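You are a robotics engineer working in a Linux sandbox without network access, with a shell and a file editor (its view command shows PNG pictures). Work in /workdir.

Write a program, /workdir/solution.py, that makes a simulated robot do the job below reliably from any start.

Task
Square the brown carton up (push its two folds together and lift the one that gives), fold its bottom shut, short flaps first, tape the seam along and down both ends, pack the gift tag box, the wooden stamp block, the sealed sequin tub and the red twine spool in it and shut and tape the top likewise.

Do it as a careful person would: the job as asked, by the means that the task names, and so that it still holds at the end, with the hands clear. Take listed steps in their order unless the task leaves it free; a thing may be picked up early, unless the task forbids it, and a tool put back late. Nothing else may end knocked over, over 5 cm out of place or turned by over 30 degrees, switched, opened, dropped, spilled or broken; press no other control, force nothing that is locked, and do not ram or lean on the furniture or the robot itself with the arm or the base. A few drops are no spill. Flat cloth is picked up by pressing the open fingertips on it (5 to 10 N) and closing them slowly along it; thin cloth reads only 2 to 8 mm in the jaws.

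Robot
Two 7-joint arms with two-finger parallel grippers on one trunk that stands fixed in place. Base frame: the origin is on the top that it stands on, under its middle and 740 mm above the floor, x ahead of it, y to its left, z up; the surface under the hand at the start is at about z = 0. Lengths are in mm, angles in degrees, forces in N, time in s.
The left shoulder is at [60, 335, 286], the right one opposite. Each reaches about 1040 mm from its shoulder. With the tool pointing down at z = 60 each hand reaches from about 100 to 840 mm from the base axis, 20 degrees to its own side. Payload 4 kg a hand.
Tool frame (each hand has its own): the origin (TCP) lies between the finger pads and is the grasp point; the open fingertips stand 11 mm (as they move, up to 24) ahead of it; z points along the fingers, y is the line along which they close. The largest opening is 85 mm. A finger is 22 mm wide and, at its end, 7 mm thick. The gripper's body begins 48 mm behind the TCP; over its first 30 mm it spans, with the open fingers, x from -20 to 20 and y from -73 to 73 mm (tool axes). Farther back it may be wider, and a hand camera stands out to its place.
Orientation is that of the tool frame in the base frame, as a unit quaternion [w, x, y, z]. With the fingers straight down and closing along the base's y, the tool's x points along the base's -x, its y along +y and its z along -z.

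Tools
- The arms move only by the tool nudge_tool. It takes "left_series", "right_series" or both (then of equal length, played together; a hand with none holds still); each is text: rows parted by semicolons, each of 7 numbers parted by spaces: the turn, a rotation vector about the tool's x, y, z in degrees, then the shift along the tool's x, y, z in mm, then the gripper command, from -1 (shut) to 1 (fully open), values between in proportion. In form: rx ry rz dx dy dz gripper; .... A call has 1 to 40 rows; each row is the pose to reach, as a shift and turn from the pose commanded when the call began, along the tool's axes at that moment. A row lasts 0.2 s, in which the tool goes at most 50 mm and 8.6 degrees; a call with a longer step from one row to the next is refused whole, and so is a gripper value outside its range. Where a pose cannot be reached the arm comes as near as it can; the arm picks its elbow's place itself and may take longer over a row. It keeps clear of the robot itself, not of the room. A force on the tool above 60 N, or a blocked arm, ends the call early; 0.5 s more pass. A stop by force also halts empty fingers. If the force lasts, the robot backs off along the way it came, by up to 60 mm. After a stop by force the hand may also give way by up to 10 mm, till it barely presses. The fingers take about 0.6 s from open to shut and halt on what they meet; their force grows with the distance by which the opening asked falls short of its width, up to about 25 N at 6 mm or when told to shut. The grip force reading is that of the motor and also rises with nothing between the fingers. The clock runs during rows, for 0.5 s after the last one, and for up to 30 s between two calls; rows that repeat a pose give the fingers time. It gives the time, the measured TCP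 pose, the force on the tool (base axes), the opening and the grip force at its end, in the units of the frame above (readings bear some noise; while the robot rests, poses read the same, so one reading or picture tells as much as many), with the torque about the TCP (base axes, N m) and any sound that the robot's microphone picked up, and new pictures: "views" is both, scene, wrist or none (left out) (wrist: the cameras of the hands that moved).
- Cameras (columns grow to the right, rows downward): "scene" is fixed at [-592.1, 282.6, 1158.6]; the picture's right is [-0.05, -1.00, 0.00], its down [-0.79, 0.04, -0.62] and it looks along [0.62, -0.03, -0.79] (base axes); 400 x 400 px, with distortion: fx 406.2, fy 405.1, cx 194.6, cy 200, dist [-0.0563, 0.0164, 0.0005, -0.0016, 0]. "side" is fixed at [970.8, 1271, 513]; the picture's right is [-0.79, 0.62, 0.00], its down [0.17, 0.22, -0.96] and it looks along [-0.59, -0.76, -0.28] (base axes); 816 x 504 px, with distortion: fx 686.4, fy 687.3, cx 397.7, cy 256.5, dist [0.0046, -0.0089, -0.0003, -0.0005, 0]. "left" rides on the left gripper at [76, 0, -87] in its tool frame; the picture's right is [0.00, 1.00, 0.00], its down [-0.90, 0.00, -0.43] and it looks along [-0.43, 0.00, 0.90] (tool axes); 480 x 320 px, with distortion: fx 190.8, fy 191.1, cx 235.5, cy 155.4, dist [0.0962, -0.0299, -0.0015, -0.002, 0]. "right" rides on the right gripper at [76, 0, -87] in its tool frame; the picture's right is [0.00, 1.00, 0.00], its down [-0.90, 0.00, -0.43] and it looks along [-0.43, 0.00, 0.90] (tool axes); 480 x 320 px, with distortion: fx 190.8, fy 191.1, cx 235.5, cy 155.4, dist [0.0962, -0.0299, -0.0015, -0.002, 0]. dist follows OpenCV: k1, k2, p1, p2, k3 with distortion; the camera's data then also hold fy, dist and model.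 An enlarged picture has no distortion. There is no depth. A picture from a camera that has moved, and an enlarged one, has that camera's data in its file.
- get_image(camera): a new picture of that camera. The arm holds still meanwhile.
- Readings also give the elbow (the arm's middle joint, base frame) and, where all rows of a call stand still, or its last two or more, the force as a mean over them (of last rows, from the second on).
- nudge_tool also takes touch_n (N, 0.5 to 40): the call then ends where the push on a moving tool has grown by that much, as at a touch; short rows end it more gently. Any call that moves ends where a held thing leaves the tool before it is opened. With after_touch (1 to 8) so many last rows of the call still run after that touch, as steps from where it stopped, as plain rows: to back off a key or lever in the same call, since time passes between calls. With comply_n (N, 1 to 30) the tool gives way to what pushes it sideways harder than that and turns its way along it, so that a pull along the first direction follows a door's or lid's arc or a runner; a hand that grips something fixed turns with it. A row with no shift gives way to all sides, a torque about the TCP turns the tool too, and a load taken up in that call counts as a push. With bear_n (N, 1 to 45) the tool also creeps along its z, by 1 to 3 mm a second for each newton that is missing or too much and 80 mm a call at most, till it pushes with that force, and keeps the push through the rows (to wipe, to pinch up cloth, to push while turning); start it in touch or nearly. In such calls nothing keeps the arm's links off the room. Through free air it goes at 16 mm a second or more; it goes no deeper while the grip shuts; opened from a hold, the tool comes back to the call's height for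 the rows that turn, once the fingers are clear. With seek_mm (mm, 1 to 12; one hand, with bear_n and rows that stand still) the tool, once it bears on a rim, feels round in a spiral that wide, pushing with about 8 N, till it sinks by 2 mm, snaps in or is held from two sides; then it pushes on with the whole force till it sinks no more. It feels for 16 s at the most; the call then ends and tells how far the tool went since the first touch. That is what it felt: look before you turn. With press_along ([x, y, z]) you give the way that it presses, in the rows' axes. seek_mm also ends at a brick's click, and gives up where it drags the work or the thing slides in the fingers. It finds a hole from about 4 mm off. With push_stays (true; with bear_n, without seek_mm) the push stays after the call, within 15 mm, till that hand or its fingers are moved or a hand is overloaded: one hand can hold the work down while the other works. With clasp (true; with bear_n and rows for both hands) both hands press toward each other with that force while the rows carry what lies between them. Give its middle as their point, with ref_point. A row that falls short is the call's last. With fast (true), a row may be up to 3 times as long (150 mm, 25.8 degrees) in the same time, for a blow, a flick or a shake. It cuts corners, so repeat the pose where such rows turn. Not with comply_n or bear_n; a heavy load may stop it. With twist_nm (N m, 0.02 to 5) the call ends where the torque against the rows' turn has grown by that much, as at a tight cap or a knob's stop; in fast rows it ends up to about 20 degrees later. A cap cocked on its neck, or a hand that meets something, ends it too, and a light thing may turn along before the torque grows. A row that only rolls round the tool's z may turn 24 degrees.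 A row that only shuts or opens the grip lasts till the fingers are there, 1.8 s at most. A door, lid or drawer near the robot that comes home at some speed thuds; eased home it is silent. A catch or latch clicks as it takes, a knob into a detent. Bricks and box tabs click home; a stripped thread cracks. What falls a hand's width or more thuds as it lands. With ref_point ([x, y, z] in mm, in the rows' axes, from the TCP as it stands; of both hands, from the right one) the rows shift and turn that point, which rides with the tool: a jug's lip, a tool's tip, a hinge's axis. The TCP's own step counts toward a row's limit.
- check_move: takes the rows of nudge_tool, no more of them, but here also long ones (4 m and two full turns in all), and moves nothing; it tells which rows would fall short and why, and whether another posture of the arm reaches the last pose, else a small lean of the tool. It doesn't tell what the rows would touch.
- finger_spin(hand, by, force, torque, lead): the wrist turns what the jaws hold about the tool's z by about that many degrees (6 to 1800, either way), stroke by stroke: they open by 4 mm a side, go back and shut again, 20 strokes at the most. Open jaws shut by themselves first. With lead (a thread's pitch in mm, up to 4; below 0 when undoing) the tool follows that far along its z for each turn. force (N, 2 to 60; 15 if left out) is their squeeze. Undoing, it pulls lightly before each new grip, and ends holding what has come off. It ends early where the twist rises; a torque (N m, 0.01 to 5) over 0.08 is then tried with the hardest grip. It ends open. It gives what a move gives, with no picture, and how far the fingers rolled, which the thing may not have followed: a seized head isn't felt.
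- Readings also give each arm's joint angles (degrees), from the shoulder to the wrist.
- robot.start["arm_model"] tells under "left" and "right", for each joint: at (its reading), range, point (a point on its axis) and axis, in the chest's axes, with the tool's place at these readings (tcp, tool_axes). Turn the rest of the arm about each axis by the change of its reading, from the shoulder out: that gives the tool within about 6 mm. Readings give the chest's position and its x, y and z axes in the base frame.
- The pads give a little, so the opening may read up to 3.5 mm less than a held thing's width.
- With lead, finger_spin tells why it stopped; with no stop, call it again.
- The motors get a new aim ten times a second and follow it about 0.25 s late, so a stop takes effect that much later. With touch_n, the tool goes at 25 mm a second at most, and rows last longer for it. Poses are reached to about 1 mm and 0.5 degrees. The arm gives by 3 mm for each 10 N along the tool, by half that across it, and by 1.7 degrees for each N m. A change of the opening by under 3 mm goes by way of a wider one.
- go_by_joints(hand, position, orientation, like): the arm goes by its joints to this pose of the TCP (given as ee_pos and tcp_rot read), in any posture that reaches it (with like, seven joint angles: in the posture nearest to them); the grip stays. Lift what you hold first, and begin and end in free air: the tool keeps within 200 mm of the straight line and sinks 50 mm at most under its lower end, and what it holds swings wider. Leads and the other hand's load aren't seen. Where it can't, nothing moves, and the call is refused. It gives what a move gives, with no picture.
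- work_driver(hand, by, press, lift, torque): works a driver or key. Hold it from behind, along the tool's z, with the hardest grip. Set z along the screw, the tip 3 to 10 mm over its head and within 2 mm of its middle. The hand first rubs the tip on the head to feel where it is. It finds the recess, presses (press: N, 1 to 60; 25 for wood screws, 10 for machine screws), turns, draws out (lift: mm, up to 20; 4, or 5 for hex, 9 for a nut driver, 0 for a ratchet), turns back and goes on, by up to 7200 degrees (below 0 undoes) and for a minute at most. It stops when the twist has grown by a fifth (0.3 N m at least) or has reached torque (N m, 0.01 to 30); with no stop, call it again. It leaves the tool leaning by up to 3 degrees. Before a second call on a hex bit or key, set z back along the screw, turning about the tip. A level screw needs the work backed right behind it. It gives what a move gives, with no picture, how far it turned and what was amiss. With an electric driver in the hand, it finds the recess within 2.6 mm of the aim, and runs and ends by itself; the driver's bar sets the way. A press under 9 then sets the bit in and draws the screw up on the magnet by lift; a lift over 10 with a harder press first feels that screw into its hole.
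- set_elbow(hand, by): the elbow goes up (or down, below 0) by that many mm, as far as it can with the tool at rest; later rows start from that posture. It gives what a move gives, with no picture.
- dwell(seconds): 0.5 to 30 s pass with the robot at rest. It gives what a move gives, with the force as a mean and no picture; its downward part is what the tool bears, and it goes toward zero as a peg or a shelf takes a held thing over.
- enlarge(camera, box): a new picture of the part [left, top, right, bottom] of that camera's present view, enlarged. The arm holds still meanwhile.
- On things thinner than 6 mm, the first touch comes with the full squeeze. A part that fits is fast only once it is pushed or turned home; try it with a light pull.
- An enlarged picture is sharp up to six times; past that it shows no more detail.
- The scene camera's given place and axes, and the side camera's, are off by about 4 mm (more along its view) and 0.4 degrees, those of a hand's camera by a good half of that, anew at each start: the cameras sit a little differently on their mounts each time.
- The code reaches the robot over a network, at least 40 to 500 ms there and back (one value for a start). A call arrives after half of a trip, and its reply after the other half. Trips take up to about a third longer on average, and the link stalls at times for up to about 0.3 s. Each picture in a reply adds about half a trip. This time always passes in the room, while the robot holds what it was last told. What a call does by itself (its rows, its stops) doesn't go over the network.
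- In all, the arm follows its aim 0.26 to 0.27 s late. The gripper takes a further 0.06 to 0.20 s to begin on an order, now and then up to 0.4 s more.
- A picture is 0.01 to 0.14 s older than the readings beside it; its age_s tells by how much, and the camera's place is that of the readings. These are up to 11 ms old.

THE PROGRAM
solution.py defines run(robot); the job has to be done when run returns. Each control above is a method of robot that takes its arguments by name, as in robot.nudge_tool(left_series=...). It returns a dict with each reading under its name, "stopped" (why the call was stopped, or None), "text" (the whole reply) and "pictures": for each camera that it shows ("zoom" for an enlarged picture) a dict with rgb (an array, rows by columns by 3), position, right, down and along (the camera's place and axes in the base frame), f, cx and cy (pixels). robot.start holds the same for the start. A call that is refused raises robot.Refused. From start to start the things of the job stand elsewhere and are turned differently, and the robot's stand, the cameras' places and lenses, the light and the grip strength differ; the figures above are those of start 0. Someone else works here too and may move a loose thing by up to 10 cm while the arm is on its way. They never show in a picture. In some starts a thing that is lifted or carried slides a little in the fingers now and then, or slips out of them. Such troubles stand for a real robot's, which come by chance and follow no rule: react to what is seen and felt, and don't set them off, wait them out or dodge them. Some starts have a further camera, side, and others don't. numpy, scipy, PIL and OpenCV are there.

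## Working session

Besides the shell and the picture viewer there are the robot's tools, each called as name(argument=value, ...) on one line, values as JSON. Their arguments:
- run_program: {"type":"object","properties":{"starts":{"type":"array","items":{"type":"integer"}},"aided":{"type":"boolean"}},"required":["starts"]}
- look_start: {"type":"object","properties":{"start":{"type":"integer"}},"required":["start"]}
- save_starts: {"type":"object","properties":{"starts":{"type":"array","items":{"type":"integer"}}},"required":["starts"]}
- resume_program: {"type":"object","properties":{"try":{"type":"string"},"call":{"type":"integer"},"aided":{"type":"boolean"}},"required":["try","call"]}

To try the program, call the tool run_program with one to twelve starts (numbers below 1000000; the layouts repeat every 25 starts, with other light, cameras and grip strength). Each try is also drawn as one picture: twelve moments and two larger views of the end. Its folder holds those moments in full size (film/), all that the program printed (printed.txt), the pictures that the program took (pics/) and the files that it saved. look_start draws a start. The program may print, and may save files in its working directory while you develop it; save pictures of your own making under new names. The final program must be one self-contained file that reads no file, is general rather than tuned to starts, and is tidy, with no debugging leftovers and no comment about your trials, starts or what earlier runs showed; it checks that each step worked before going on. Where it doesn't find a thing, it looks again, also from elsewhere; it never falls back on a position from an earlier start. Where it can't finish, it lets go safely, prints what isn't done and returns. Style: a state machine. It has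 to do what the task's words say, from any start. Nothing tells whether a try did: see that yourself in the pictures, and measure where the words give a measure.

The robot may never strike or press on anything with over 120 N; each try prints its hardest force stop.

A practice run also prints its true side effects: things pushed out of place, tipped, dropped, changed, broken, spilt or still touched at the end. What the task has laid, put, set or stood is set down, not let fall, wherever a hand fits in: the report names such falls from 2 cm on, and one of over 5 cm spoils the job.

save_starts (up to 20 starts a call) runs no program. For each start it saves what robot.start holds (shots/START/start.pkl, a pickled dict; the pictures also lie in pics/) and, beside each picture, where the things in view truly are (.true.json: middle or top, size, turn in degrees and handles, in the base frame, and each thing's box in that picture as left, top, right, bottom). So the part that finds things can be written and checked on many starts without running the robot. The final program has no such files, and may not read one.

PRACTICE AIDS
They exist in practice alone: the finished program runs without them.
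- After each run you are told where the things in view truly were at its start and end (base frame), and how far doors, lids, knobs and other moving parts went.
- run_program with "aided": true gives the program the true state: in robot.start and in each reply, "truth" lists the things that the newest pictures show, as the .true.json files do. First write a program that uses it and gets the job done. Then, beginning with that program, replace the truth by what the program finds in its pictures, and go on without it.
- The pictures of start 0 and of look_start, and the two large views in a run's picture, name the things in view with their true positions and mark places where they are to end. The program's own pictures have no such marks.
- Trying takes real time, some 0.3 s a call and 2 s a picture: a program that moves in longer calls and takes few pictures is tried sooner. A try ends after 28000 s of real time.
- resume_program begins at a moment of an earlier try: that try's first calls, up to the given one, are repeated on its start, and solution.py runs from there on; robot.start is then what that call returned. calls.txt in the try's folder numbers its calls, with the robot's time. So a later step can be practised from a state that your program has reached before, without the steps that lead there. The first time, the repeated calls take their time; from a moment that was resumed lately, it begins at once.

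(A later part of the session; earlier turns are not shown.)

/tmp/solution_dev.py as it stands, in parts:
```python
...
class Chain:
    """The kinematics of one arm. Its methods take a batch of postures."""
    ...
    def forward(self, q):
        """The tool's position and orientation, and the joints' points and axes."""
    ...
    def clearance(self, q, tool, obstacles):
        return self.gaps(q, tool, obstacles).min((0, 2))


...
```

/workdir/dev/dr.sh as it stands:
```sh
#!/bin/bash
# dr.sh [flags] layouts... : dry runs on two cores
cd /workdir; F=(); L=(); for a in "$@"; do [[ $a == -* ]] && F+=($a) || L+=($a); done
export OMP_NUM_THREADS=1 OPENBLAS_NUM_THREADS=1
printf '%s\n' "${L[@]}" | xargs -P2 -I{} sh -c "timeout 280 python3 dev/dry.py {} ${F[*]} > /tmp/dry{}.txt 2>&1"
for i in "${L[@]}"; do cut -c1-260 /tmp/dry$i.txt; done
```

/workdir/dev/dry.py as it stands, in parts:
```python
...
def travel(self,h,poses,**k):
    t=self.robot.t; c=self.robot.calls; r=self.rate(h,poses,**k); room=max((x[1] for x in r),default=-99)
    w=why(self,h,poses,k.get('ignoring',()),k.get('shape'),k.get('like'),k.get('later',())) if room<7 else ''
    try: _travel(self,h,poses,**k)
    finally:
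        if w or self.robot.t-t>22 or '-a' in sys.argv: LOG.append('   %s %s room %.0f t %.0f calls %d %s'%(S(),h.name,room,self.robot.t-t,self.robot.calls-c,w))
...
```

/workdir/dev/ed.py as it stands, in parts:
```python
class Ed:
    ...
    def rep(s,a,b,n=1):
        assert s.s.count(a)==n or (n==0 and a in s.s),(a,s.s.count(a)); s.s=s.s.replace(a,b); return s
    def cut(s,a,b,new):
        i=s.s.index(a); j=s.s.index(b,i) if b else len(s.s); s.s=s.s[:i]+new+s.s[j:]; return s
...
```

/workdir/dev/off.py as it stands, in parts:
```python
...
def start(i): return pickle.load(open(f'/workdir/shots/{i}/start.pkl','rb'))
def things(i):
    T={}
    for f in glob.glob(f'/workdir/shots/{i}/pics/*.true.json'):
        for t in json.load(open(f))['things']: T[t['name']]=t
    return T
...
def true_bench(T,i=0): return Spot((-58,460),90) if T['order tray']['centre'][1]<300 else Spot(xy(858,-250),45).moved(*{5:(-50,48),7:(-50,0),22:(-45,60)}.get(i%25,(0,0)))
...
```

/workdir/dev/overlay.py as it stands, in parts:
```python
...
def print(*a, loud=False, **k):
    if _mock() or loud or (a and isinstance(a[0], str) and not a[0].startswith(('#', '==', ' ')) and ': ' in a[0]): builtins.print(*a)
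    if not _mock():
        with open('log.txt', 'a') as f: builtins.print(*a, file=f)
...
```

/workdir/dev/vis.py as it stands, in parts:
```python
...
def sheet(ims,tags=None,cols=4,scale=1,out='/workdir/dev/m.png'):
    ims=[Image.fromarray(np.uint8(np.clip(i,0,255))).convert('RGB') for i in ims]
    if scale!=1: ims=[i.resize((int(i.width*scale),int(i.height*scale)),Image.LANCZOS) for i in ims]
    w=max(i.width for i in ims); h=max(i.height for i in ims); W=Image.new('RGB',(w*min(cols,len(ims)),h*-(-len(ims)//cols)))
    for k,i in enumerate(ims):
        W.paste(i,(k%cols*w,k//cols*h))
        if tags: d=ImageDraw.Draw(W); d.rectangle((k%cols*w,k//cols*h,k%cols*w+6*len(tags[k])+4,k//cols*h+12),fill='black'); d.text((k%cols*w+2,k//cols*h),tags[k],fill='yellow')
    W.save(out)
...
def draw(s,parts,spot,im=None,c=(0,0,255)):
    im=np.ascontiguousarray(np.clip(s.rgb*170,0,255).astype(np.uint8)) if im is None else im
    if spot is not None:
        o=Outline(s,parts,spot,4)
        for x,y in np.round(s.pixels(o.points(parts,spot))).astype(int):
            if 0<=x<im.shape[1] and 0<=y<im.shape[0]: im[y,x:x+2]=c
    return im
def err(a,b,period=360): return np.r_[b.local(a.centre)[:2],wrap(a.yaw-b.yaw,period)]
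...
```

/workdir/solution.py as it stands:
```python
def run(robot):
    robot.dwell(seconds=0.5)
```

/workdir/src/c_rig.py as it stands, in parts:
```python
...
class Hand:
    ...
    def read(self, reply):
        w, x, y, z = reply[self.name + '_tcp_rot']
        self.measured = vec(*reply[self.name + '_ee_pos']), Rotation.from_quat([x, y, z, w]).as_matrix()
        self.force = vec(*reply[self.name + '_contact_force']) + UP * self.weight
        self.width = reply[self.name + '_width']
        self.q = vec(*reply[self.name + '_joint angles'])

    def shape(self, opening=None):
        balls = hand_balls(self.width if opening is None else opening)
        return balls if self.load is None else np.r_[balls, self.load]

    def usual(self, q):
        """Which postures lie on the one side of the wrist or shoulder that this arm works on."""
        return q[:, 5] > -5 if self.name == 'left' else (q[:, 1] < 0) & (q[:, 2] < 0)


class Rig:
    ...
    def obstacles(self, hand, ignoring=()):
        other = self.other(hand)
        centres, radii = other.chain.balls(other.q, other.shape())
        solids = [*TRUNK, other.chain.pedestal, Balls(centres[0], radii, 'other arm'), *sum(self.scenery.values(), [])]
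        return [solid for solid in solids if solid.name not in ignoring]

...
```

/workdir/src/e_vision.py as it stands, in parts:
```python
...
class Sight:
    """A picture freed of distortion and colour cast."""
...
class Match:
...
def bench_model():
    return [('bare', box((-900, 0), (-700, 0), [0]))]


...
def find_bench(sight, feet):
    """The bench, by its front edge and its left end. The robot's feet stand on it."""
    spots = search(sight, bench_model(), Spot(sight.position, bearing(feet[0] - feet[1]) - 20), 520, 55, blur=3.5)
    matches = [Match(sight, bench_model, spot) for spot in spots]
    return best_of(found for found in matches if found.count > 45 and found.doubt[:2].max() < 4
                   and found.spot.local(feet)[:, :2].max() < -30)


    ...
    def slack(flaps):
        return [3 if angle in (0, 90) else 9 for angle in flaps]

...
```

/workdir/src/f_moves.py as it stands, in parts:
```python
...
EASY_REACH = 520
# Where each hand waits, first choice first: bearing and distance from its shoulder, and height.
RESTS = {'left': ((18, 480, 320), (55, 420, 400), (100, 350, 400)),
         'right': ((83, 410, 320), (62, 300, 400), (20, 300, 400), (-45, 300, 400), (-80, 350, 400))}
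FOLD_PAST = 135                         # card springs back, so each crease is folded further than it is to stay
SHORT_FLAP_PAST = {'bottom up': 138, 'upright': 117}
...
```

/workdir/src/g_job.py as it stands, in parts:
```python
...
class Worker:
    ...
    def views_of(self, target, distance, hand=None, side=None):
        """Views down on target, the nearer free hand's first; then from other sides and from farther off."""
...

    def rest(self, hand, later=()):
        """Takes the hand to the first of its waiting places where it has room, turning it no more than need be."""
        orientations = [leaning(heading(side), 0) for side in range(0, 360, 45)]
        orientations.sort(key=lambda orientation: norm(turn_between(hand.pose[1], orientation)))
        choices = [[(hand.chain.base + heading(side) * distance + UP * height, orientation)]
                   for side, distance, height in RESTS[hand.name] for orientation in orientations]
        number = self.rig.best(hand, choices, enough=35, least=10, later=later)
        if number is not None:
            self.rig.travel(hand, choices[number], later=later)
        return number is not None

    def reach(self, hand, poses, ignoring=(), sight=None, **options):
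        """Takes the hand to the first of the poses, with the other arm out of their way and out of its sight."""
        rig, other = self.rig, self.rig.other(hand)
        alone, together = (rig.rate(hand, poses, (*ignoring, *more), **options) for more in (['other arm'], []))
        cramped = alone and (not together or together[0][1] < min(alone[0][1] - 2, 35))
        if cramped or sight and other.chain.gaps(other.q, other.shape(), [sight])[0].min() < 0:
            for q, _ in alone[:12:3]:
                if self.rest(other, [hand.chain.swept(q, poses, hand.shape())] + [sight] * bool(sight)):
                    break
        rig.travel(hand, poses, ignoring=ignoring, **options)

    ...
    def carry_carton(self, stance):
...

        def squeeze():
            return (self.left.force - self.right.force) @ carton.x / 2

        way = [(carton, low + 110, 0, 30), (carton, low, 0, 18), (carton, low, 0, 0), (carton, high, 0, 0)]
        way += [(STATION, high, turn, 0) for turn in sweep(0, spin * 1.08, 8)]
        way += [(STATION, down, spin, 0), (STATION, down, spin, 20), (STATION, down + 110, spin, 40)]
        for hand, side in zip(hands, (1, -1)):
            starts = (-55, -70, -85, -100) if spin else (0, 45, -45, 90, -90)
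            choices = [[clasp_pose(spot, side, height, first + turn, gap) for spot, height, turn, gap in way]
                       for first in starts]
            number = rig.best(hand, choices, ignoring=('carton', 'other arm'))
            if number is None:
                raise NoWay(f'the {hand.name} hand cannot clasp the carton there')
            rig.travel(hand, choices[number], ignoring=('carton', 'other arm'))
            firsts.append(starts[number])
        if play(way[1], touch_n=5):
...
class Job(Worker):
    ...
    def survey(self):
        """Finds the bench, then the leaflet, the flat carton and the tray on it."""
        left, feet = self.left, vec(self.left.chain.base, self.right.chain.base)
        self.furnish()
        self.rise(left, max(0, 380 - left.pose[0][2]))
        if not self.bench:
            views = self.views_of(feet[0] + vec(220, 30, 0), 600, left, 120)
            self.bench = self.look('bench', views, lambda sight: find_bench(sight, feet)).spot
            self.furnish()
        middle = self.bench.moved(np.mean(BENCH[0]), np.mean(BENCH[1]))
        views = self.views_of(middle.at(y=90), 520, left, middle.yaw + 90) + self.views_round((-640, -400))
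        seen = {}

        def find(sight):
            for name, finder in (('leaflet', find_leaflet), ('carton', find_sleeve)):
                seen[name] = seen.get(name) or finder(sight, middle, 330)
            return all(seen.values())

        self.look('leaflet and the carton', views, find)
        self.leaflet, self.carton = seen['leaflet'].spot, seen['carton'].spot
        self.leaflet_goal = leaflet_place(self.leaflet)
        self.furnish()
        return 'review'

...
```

```bash
cd /workdir; cat dev/ed.py; cat > /tmp/e.py <<'E'
exec(open('/workdir/dev/ed.py').read())
with Ed('src/g_job.py') as e:
    e.cut('    def rest(self, hand, later=()):','    def reach(self, hand, poses, ignoring=(), sight=None',
'''    def rest(self, hand, later=()):
        """Takes the hand a short way off to where it hangs high and its arm has room. Tells whether it found any."""
        rig, chain = self.rig, hand.chain
        q = hand.q + rig.rng.normal(size=(12000, 7)) * rig.rng.uniform(0, 45, (12000, 1))
        positions, orientations, _, _ = chain.forward(q)
        fit = hand.usual(q) & (chain.slack(q) > 12) & (abs(positions[:, 2] - 400) < 110) & (orientations[:, 2, 2] < -.75)
        q, positions, orientations = q[fit], positions[fit], orientations[fit]
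        room = chain.clearance(q, hand.shape(), [*rig.obstacles(hand), *later])
        if not (room > 10).any():
            return False
        best = np.where(room > 10, np.minimum(room, 50) - .15 * norm(q - hand.q, axis=1), -math.inf).argmax()
        rig.travel(hand, [(positions[best], orientations[best])], like=q[best])
        return True

''')
    e.rep("starts = (-55, -70, -85, -100) if spin","starts = (-55, -45, -70, -85, -100) if spin")
with Ed('src/f_moves.py') as e:
    e.cut("# Where each hand waits","FOLD_PAST = ","")
E
python3 /tmp/e.py; dev/dr.sh 22 13
```

```text
class Ed:
    def __init__(s,f): s.f='/workdir/'+f; s.s=open(s.f).read()
    def rep(s,a,b,n=1):
        assert s.s.count(a)==n or (n==0 and a in s.s),(a,s.s.count(a)); s.s=s.s.replace(a,b); return s
    def cut(s,a,b,new):
        i=s.s.index(a); j=s.s.index(b,i) if b else len(s.s); s.s=s.s[:i]+new+s.s[j:]; return s
    def __enter__(s): return s
    def __exit__(s,t,*a):
        if t is None: open(s.f,'w').write(s.s)
22 cpu 60 ['tilt 0', 'tilt 0', '== over at call 386, t 877 finish']
   roll right room -0 t 12 calls 7 -0 shelf ball 10 step 0/36 [ -74  -17 -153  110   26   29  168]
13 cpu 65 ['tilt 0', 'tilt 0', '== over at call 360, t 837 finish']
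```

```bash
cd /workdir; python3 dev/build.py tries=2 stop=roll:1; (for b in "0 1 2 3" "4 5 6 7" "8 9 10 11" "12 14 15 16" "17 18 19 20" "21 23 24"; do dev/dr.sh $b; done > /tmp/dryall.txt 2>&1 &)
```

```text
(no output)
```

run_program(starts=[113], aided=true)

```text
start 113: the program ran to its end; ended at 13 s after 8 calls; force stops 0; side effects: none; picture: runs/065_start113/film.png
truly, at the start (base frame, mm): brown carton middle [113.0, 198.0, 2.0], turned -135.0 degrees; gift tag box middle [307.0, 579.0, 20.0], turned 48.0 degrees; brown carton inside top [82.0, 230.0, 79.0], turned -135.0 degrees; wooden stamp block middle [396.0, 427.0, 16.0], turned 41.0 degrees; sealed sequin tub middle [458.0, 497.0, 29.0], turned 45.0 degrees; red twine spool middle [375.0, 526.0, 34.0], turned -135.0 degrees; carton leaflet middle [325.0, -14.0, 133.0], turned -135.0 degrees; order tray middle [371.0, 515.0, 5.0], turned 45.0 degrees
truly, at the end (base frame, mm): brown carton middle [113.0, 198.0, 2.0], turned -135.0 degrees; gift tag box middle [307.0, 579.0, 20.0], turned 48.0 degrees; brown carton inside top [82.0, 230.0, 79.0], turned -135.0 degrees; wooden stamp block middle [396.0, 427.0, 16.0], turned 41.0 degrees; sealed sequin tub middle [458.0, 497.0, 29.0], turned 45.0 degrees; red twine spool middle [375.0, 526.0, 34.0], turned -135.0 degrees; carton leaflet middle [325.0, -14.0, 133.0], turned -135.0 degrees
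survey: cannot find the bench
survey: cannot find the bench
== over at call 8, t 10 recover
```

```bash
cd /workdir; ls runs/065_start113 runs/065_start113/pics; cat runs/065_start113/log.txt; cat runs/065_start113/calls.txt | cut -c1-200
```

```text
runs/065_start113:
calls.txt
film
film.png
log.txt
mem000_survey.pkl
mem003_recover.pkl
mem004_review.pkl
mem004_survey.pkl
mem007_recover.pkl
pics
printed.txt
s004_trouble.png
s008_trouble.png
solution.py
start.pkl
w003_survey.pkl
w007_survey.pkl

runs/065_start113/pics:
000_left.json
000_left.png
000_right.json
000_right.png
000_scene.json
000_scene.png
000_side.json
000_side.png
004_left.json
004_left.png
005_zoom.json
005_zoom.png
008_left.json
008_left.png
009_zoom.json
009_zoom.png
== survey at call 0, t 0 cpu 1
#1 t1 n l [622.5 -70.2 380.2] F [ 0.3  0.1 -0.2] w85 [  -3    7   27   86   -3   88 -150]  
#2 t6 n l [520.4 -37.8 494.9] F [-1.2  0.5 -0.1] w85 [  1  -2  14  74   0 108 -17]  
survey: cannot find the bench
== recover at call 3, t 6 cpu 3
    truth: carton [220, -60, 2] yaw -135 tilt 0
== review at call 4, t 6 cpu 3
== survey at call 4, t 6 cpu 3
#5 t9 n l [520.5 -37.8 494.6] F [ 0.1  0.2 -0.5] w85 [  1  -2  14  74   0 108 -18]  
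#6 t10 n l [519.5 -38.3 495.4] F [0.6 0.9 0.4] w85 [  1  -2  14  74   0 108 -17]  
survey: cannot find the bench
== recover at call 7, t 10 cpu 5
    truth: carton [220, -60, 2] yaw -135 tilt 0
== over at call 8, t 10 recover
1 1.3 s nudge_tool
2 6.0 s nudge_tool
3 6.1 s get_image
4 8.2 s enlarge
5 9.3 s nudge_tool
6 10.4 s nudge_tool
7 10.5 s get_image
8 12.6 s enlarge
```

View /workdir/runs/065_start113/pics/004_left.png

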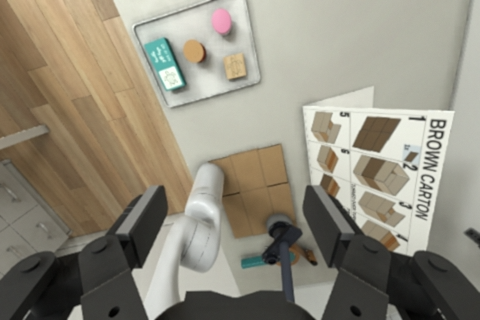

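```bash
cd /workdir; ls shots | sort -n | tr '\n' ' '; cat > /tmp/b.py <<'E'
exec(open('/workdir/dev/vis.py').read())
import os
ims=[];tags=[]
for i in sorted(int(x) for x in os.listdir('/workdir/shots')):
    st=start(i); s=Sight(st['pictures']['scene']); feet=vec(*[Chain(st,n).base for n in('left','right')]); t=time.time()
    f=find_bench(s,feet); tb=true_bench(things(i),i)
    print(i, None if not f else (err(f.spot,tb), f.count, round(f.share,2), f.doubt), '%.1f'%(time.time()-t), s.position)
    if not f or abs(err(f.spot,tb)).max()>15 or i in (0,6): ims.append(draw(s,bench_model(),f and f.spot)); tags.append(str(i))
sheet(ims,tags,4)
E
python3 /tmp/b.py; cat /tmp/dryall.txt
```

```text
0 1 2 3 4 5 6 7 8 9 10 11 12 13 14 15 16 17 18 19 20 21 22 23 24 25 26 31 50 56 0 None 9.5 [-592.1  282.6 1158.6]
1 None 10.4 [246.7 911.1 794. ]
2 None 10.9 [-219.6 -207.9  838.8]
3 None 8.4 [954.1 461.6 690. ]
4 None 5.6 [-415.2  -38.9  819.4]
5 (array([-0.7,  9.9, -0.2]), np.int64(55), np.float64(0.38), array([2. , 1.2, 0.2])) 7.1 [795.9 527.6 887. ]
6 None 17.3 [-554.4 -579.9 1030.6]
7 None 5.1 [  -7.1  -63.4 1132. ]
8 None 10.7 [915.5 415.7 934.8]
9 None 5.6 [981.9 446.6 769. ]
10 None 6.9 [-391.3  113.9  939.1]
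11 None 4.6 [-269.3  180.9  907.8]
12 None 4.1 [-387.9   93.1  867.6]
13 None 11.4 [1082.5  586.8 1156. ]
14 (array([ 6.1, 14.7,  0.7]), np.int64(57), np.float64(0.42), array([2.6, 1.4, 0.3])) 3.2 [852.  646.8 839.4]
15 None 4.0 [-393.1  104.4  825.7]
16 None 3.6 [805.6 540.9 816.5]
17 (array([ 0.1, 12.6,  0.2]), np.int64(60), np.float64(0.41), array([2.7, 1.6, 0.3])) 1.6 [793.8 504.7 985.8]
18 None 5.7 [ 766.9 1601.9 1229.5]
19 None 22.6 [894.5 472.2 883.5]
20 None 17.9 [847.9 416.5 928.2]
21 None 5.3 [1033.5  597.4  710.8]
22 None 4.1 [-319.4   28.7  966.2]
23 None 6.9 [-101.3 -506.7  914.6]
24 None 7.7 [656.5 615.1 930.7]
25 None 10.5 [960.  492.3 767.1]
26 None 15.6 [ 294.8 1222.1  965.8]
31 (array([-0.1, -4.6, -0.1]), np.int64(53), np.float64(0.33), array([1.8, 1.9, 0.3])) 1.7 [-174.7  509.3  888.8]
50 None 5.9 [870.8 787.8 657.7]
56 None 3.1 [-176.5  430.2  894.7]
0 cpu 58 ['tilt 0', 'tilt 0', '== over at call 364, t 851 finish']

1 cpu 59 ['tilt 0', 'tilt 0', '== over at call 384, t 875 finish']

2 cpu 71 ['tilt 0', 'tilt 0', '== over at call 352, t 808 finish']
   square_up left room -8 t 4 calls 2 -8 sealed sequin tub ball 23 step 13/14 [120 -25 125 120  28  48 -60]
3 cpu 56 ['tilt 0', 'tilt 0', '== over at call 372, t 847 finish']

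4 cpu 68 ['tilt 0', 'tilt 0', '== over at call 390, t 882 finish']

5 cpu 1 ['shift_leaflet: no hand can take hold of the leaflet', 'shift_leaflet: no hand can take hold of the leaflet', '== over at call 12, t 26 recover']

6 cpu 70 ['tilt 0', 'tilt 0', '== over at call 443, t 1030 finish']
   bring_gun right room 21 t 26 calls 7 
   pick left room 2 t 13 calls 6 2 wall ball 16 step 0/4 [ 41  66  55  39 -50 104  -5]
   make_way right room 50 t 28 calls 13 
7 cpu 55 ['tilt 0', 'tilt 0', '== over at call 358, t 854 finish']
   pick left room 4 t 4 calls 1 4 leaflet ball 31 step 0/4 [  6  51 -45  73  34  84  -7]
   make_way right room 4 t 8 calls 2 4 other arm ball 34 step 11/12 [-107  -57 -147   31  153  -95  168]
8 cpu 73 ['tilt 0', 'tilt 0', '== over at call 387, t 880 finish']
   hold_seam right room 5 t 2 calls 1 5 leaflet ball 23 step 8/9 [-114  -53 -152   46  -41   79 -150]
9 cpu 74 ['tilt 0', 'tilt 0', '== over at call 344, t 791 finish']

10 cpu 93 ['tilt 0', 'tilt 0', '== over at call 361, t 846 finish']
   place_flat right room 6 t 10 calls 3 6 other arm ball 16 step 5/14 [ -79  -37 -159   91  -15   55  -77]
11 cpu 75 ['tilt 0', 'tilt 0', '== over at call 358, t 814 finish']
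   square_up left room -9 t 5 calls 2 -9 sealed sequin tub ball 23 step 13/14 [120 -34 110 119  40  56 -78]
```

View /workdir/dev/m.png

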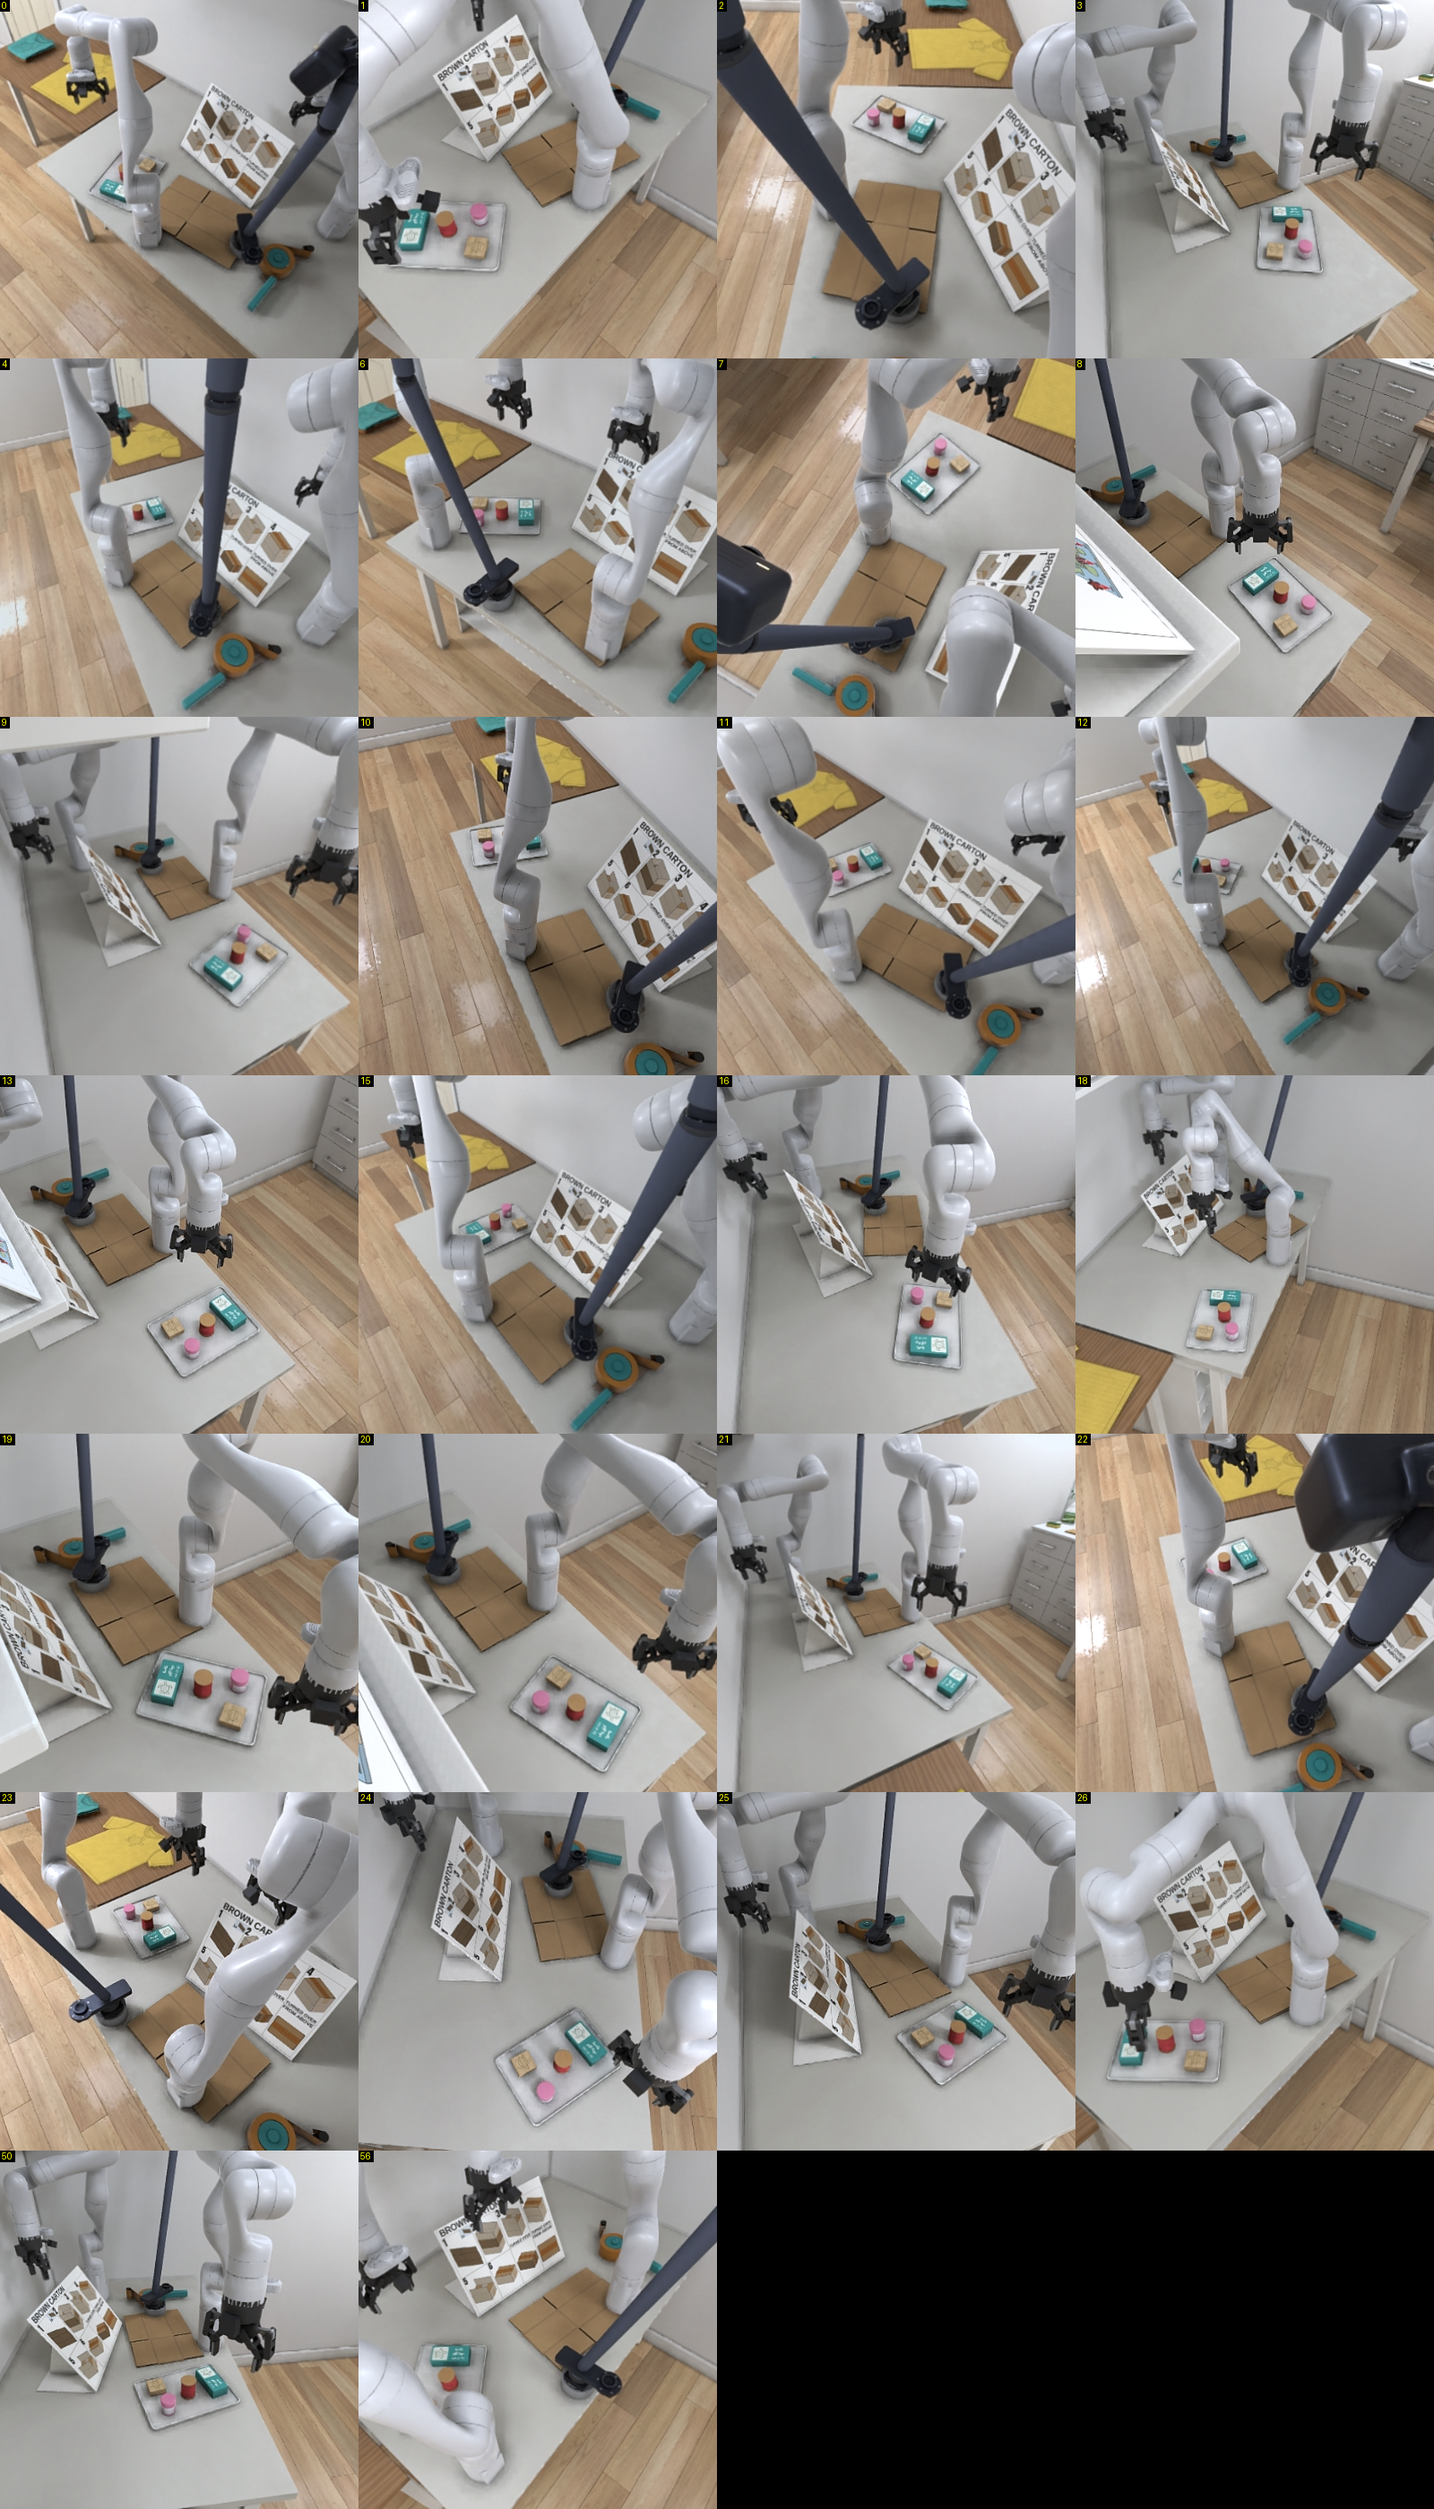

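```bash
cd /workdir; cat > /tmp/e.py <<'E'
exec(open('/workdir/dev/ed.py').read())
with Ed('src/g_job.py') as e:
    e.rep("self.views_of(feet[0] + vec(220, 30, 0), 600, left, 120)","self.views_of(feet[0] + vec(360, 90, 0), 530, left, 100)")
E
python3 /tmp/e.py; python3 dev/build.py tries=2 stop=clear_tray:1; sleep 100; tail -n +32 /tmp/dryall.txt | grep -v '^$'
```

```text
15 cpu 65 ['tilt 0', 'tilt 0', '== over at call 376, t 860 finish']
16 cpu 62 ['tilt 0', 'tilt 0', '== over at call 358, t 812 finish']
```

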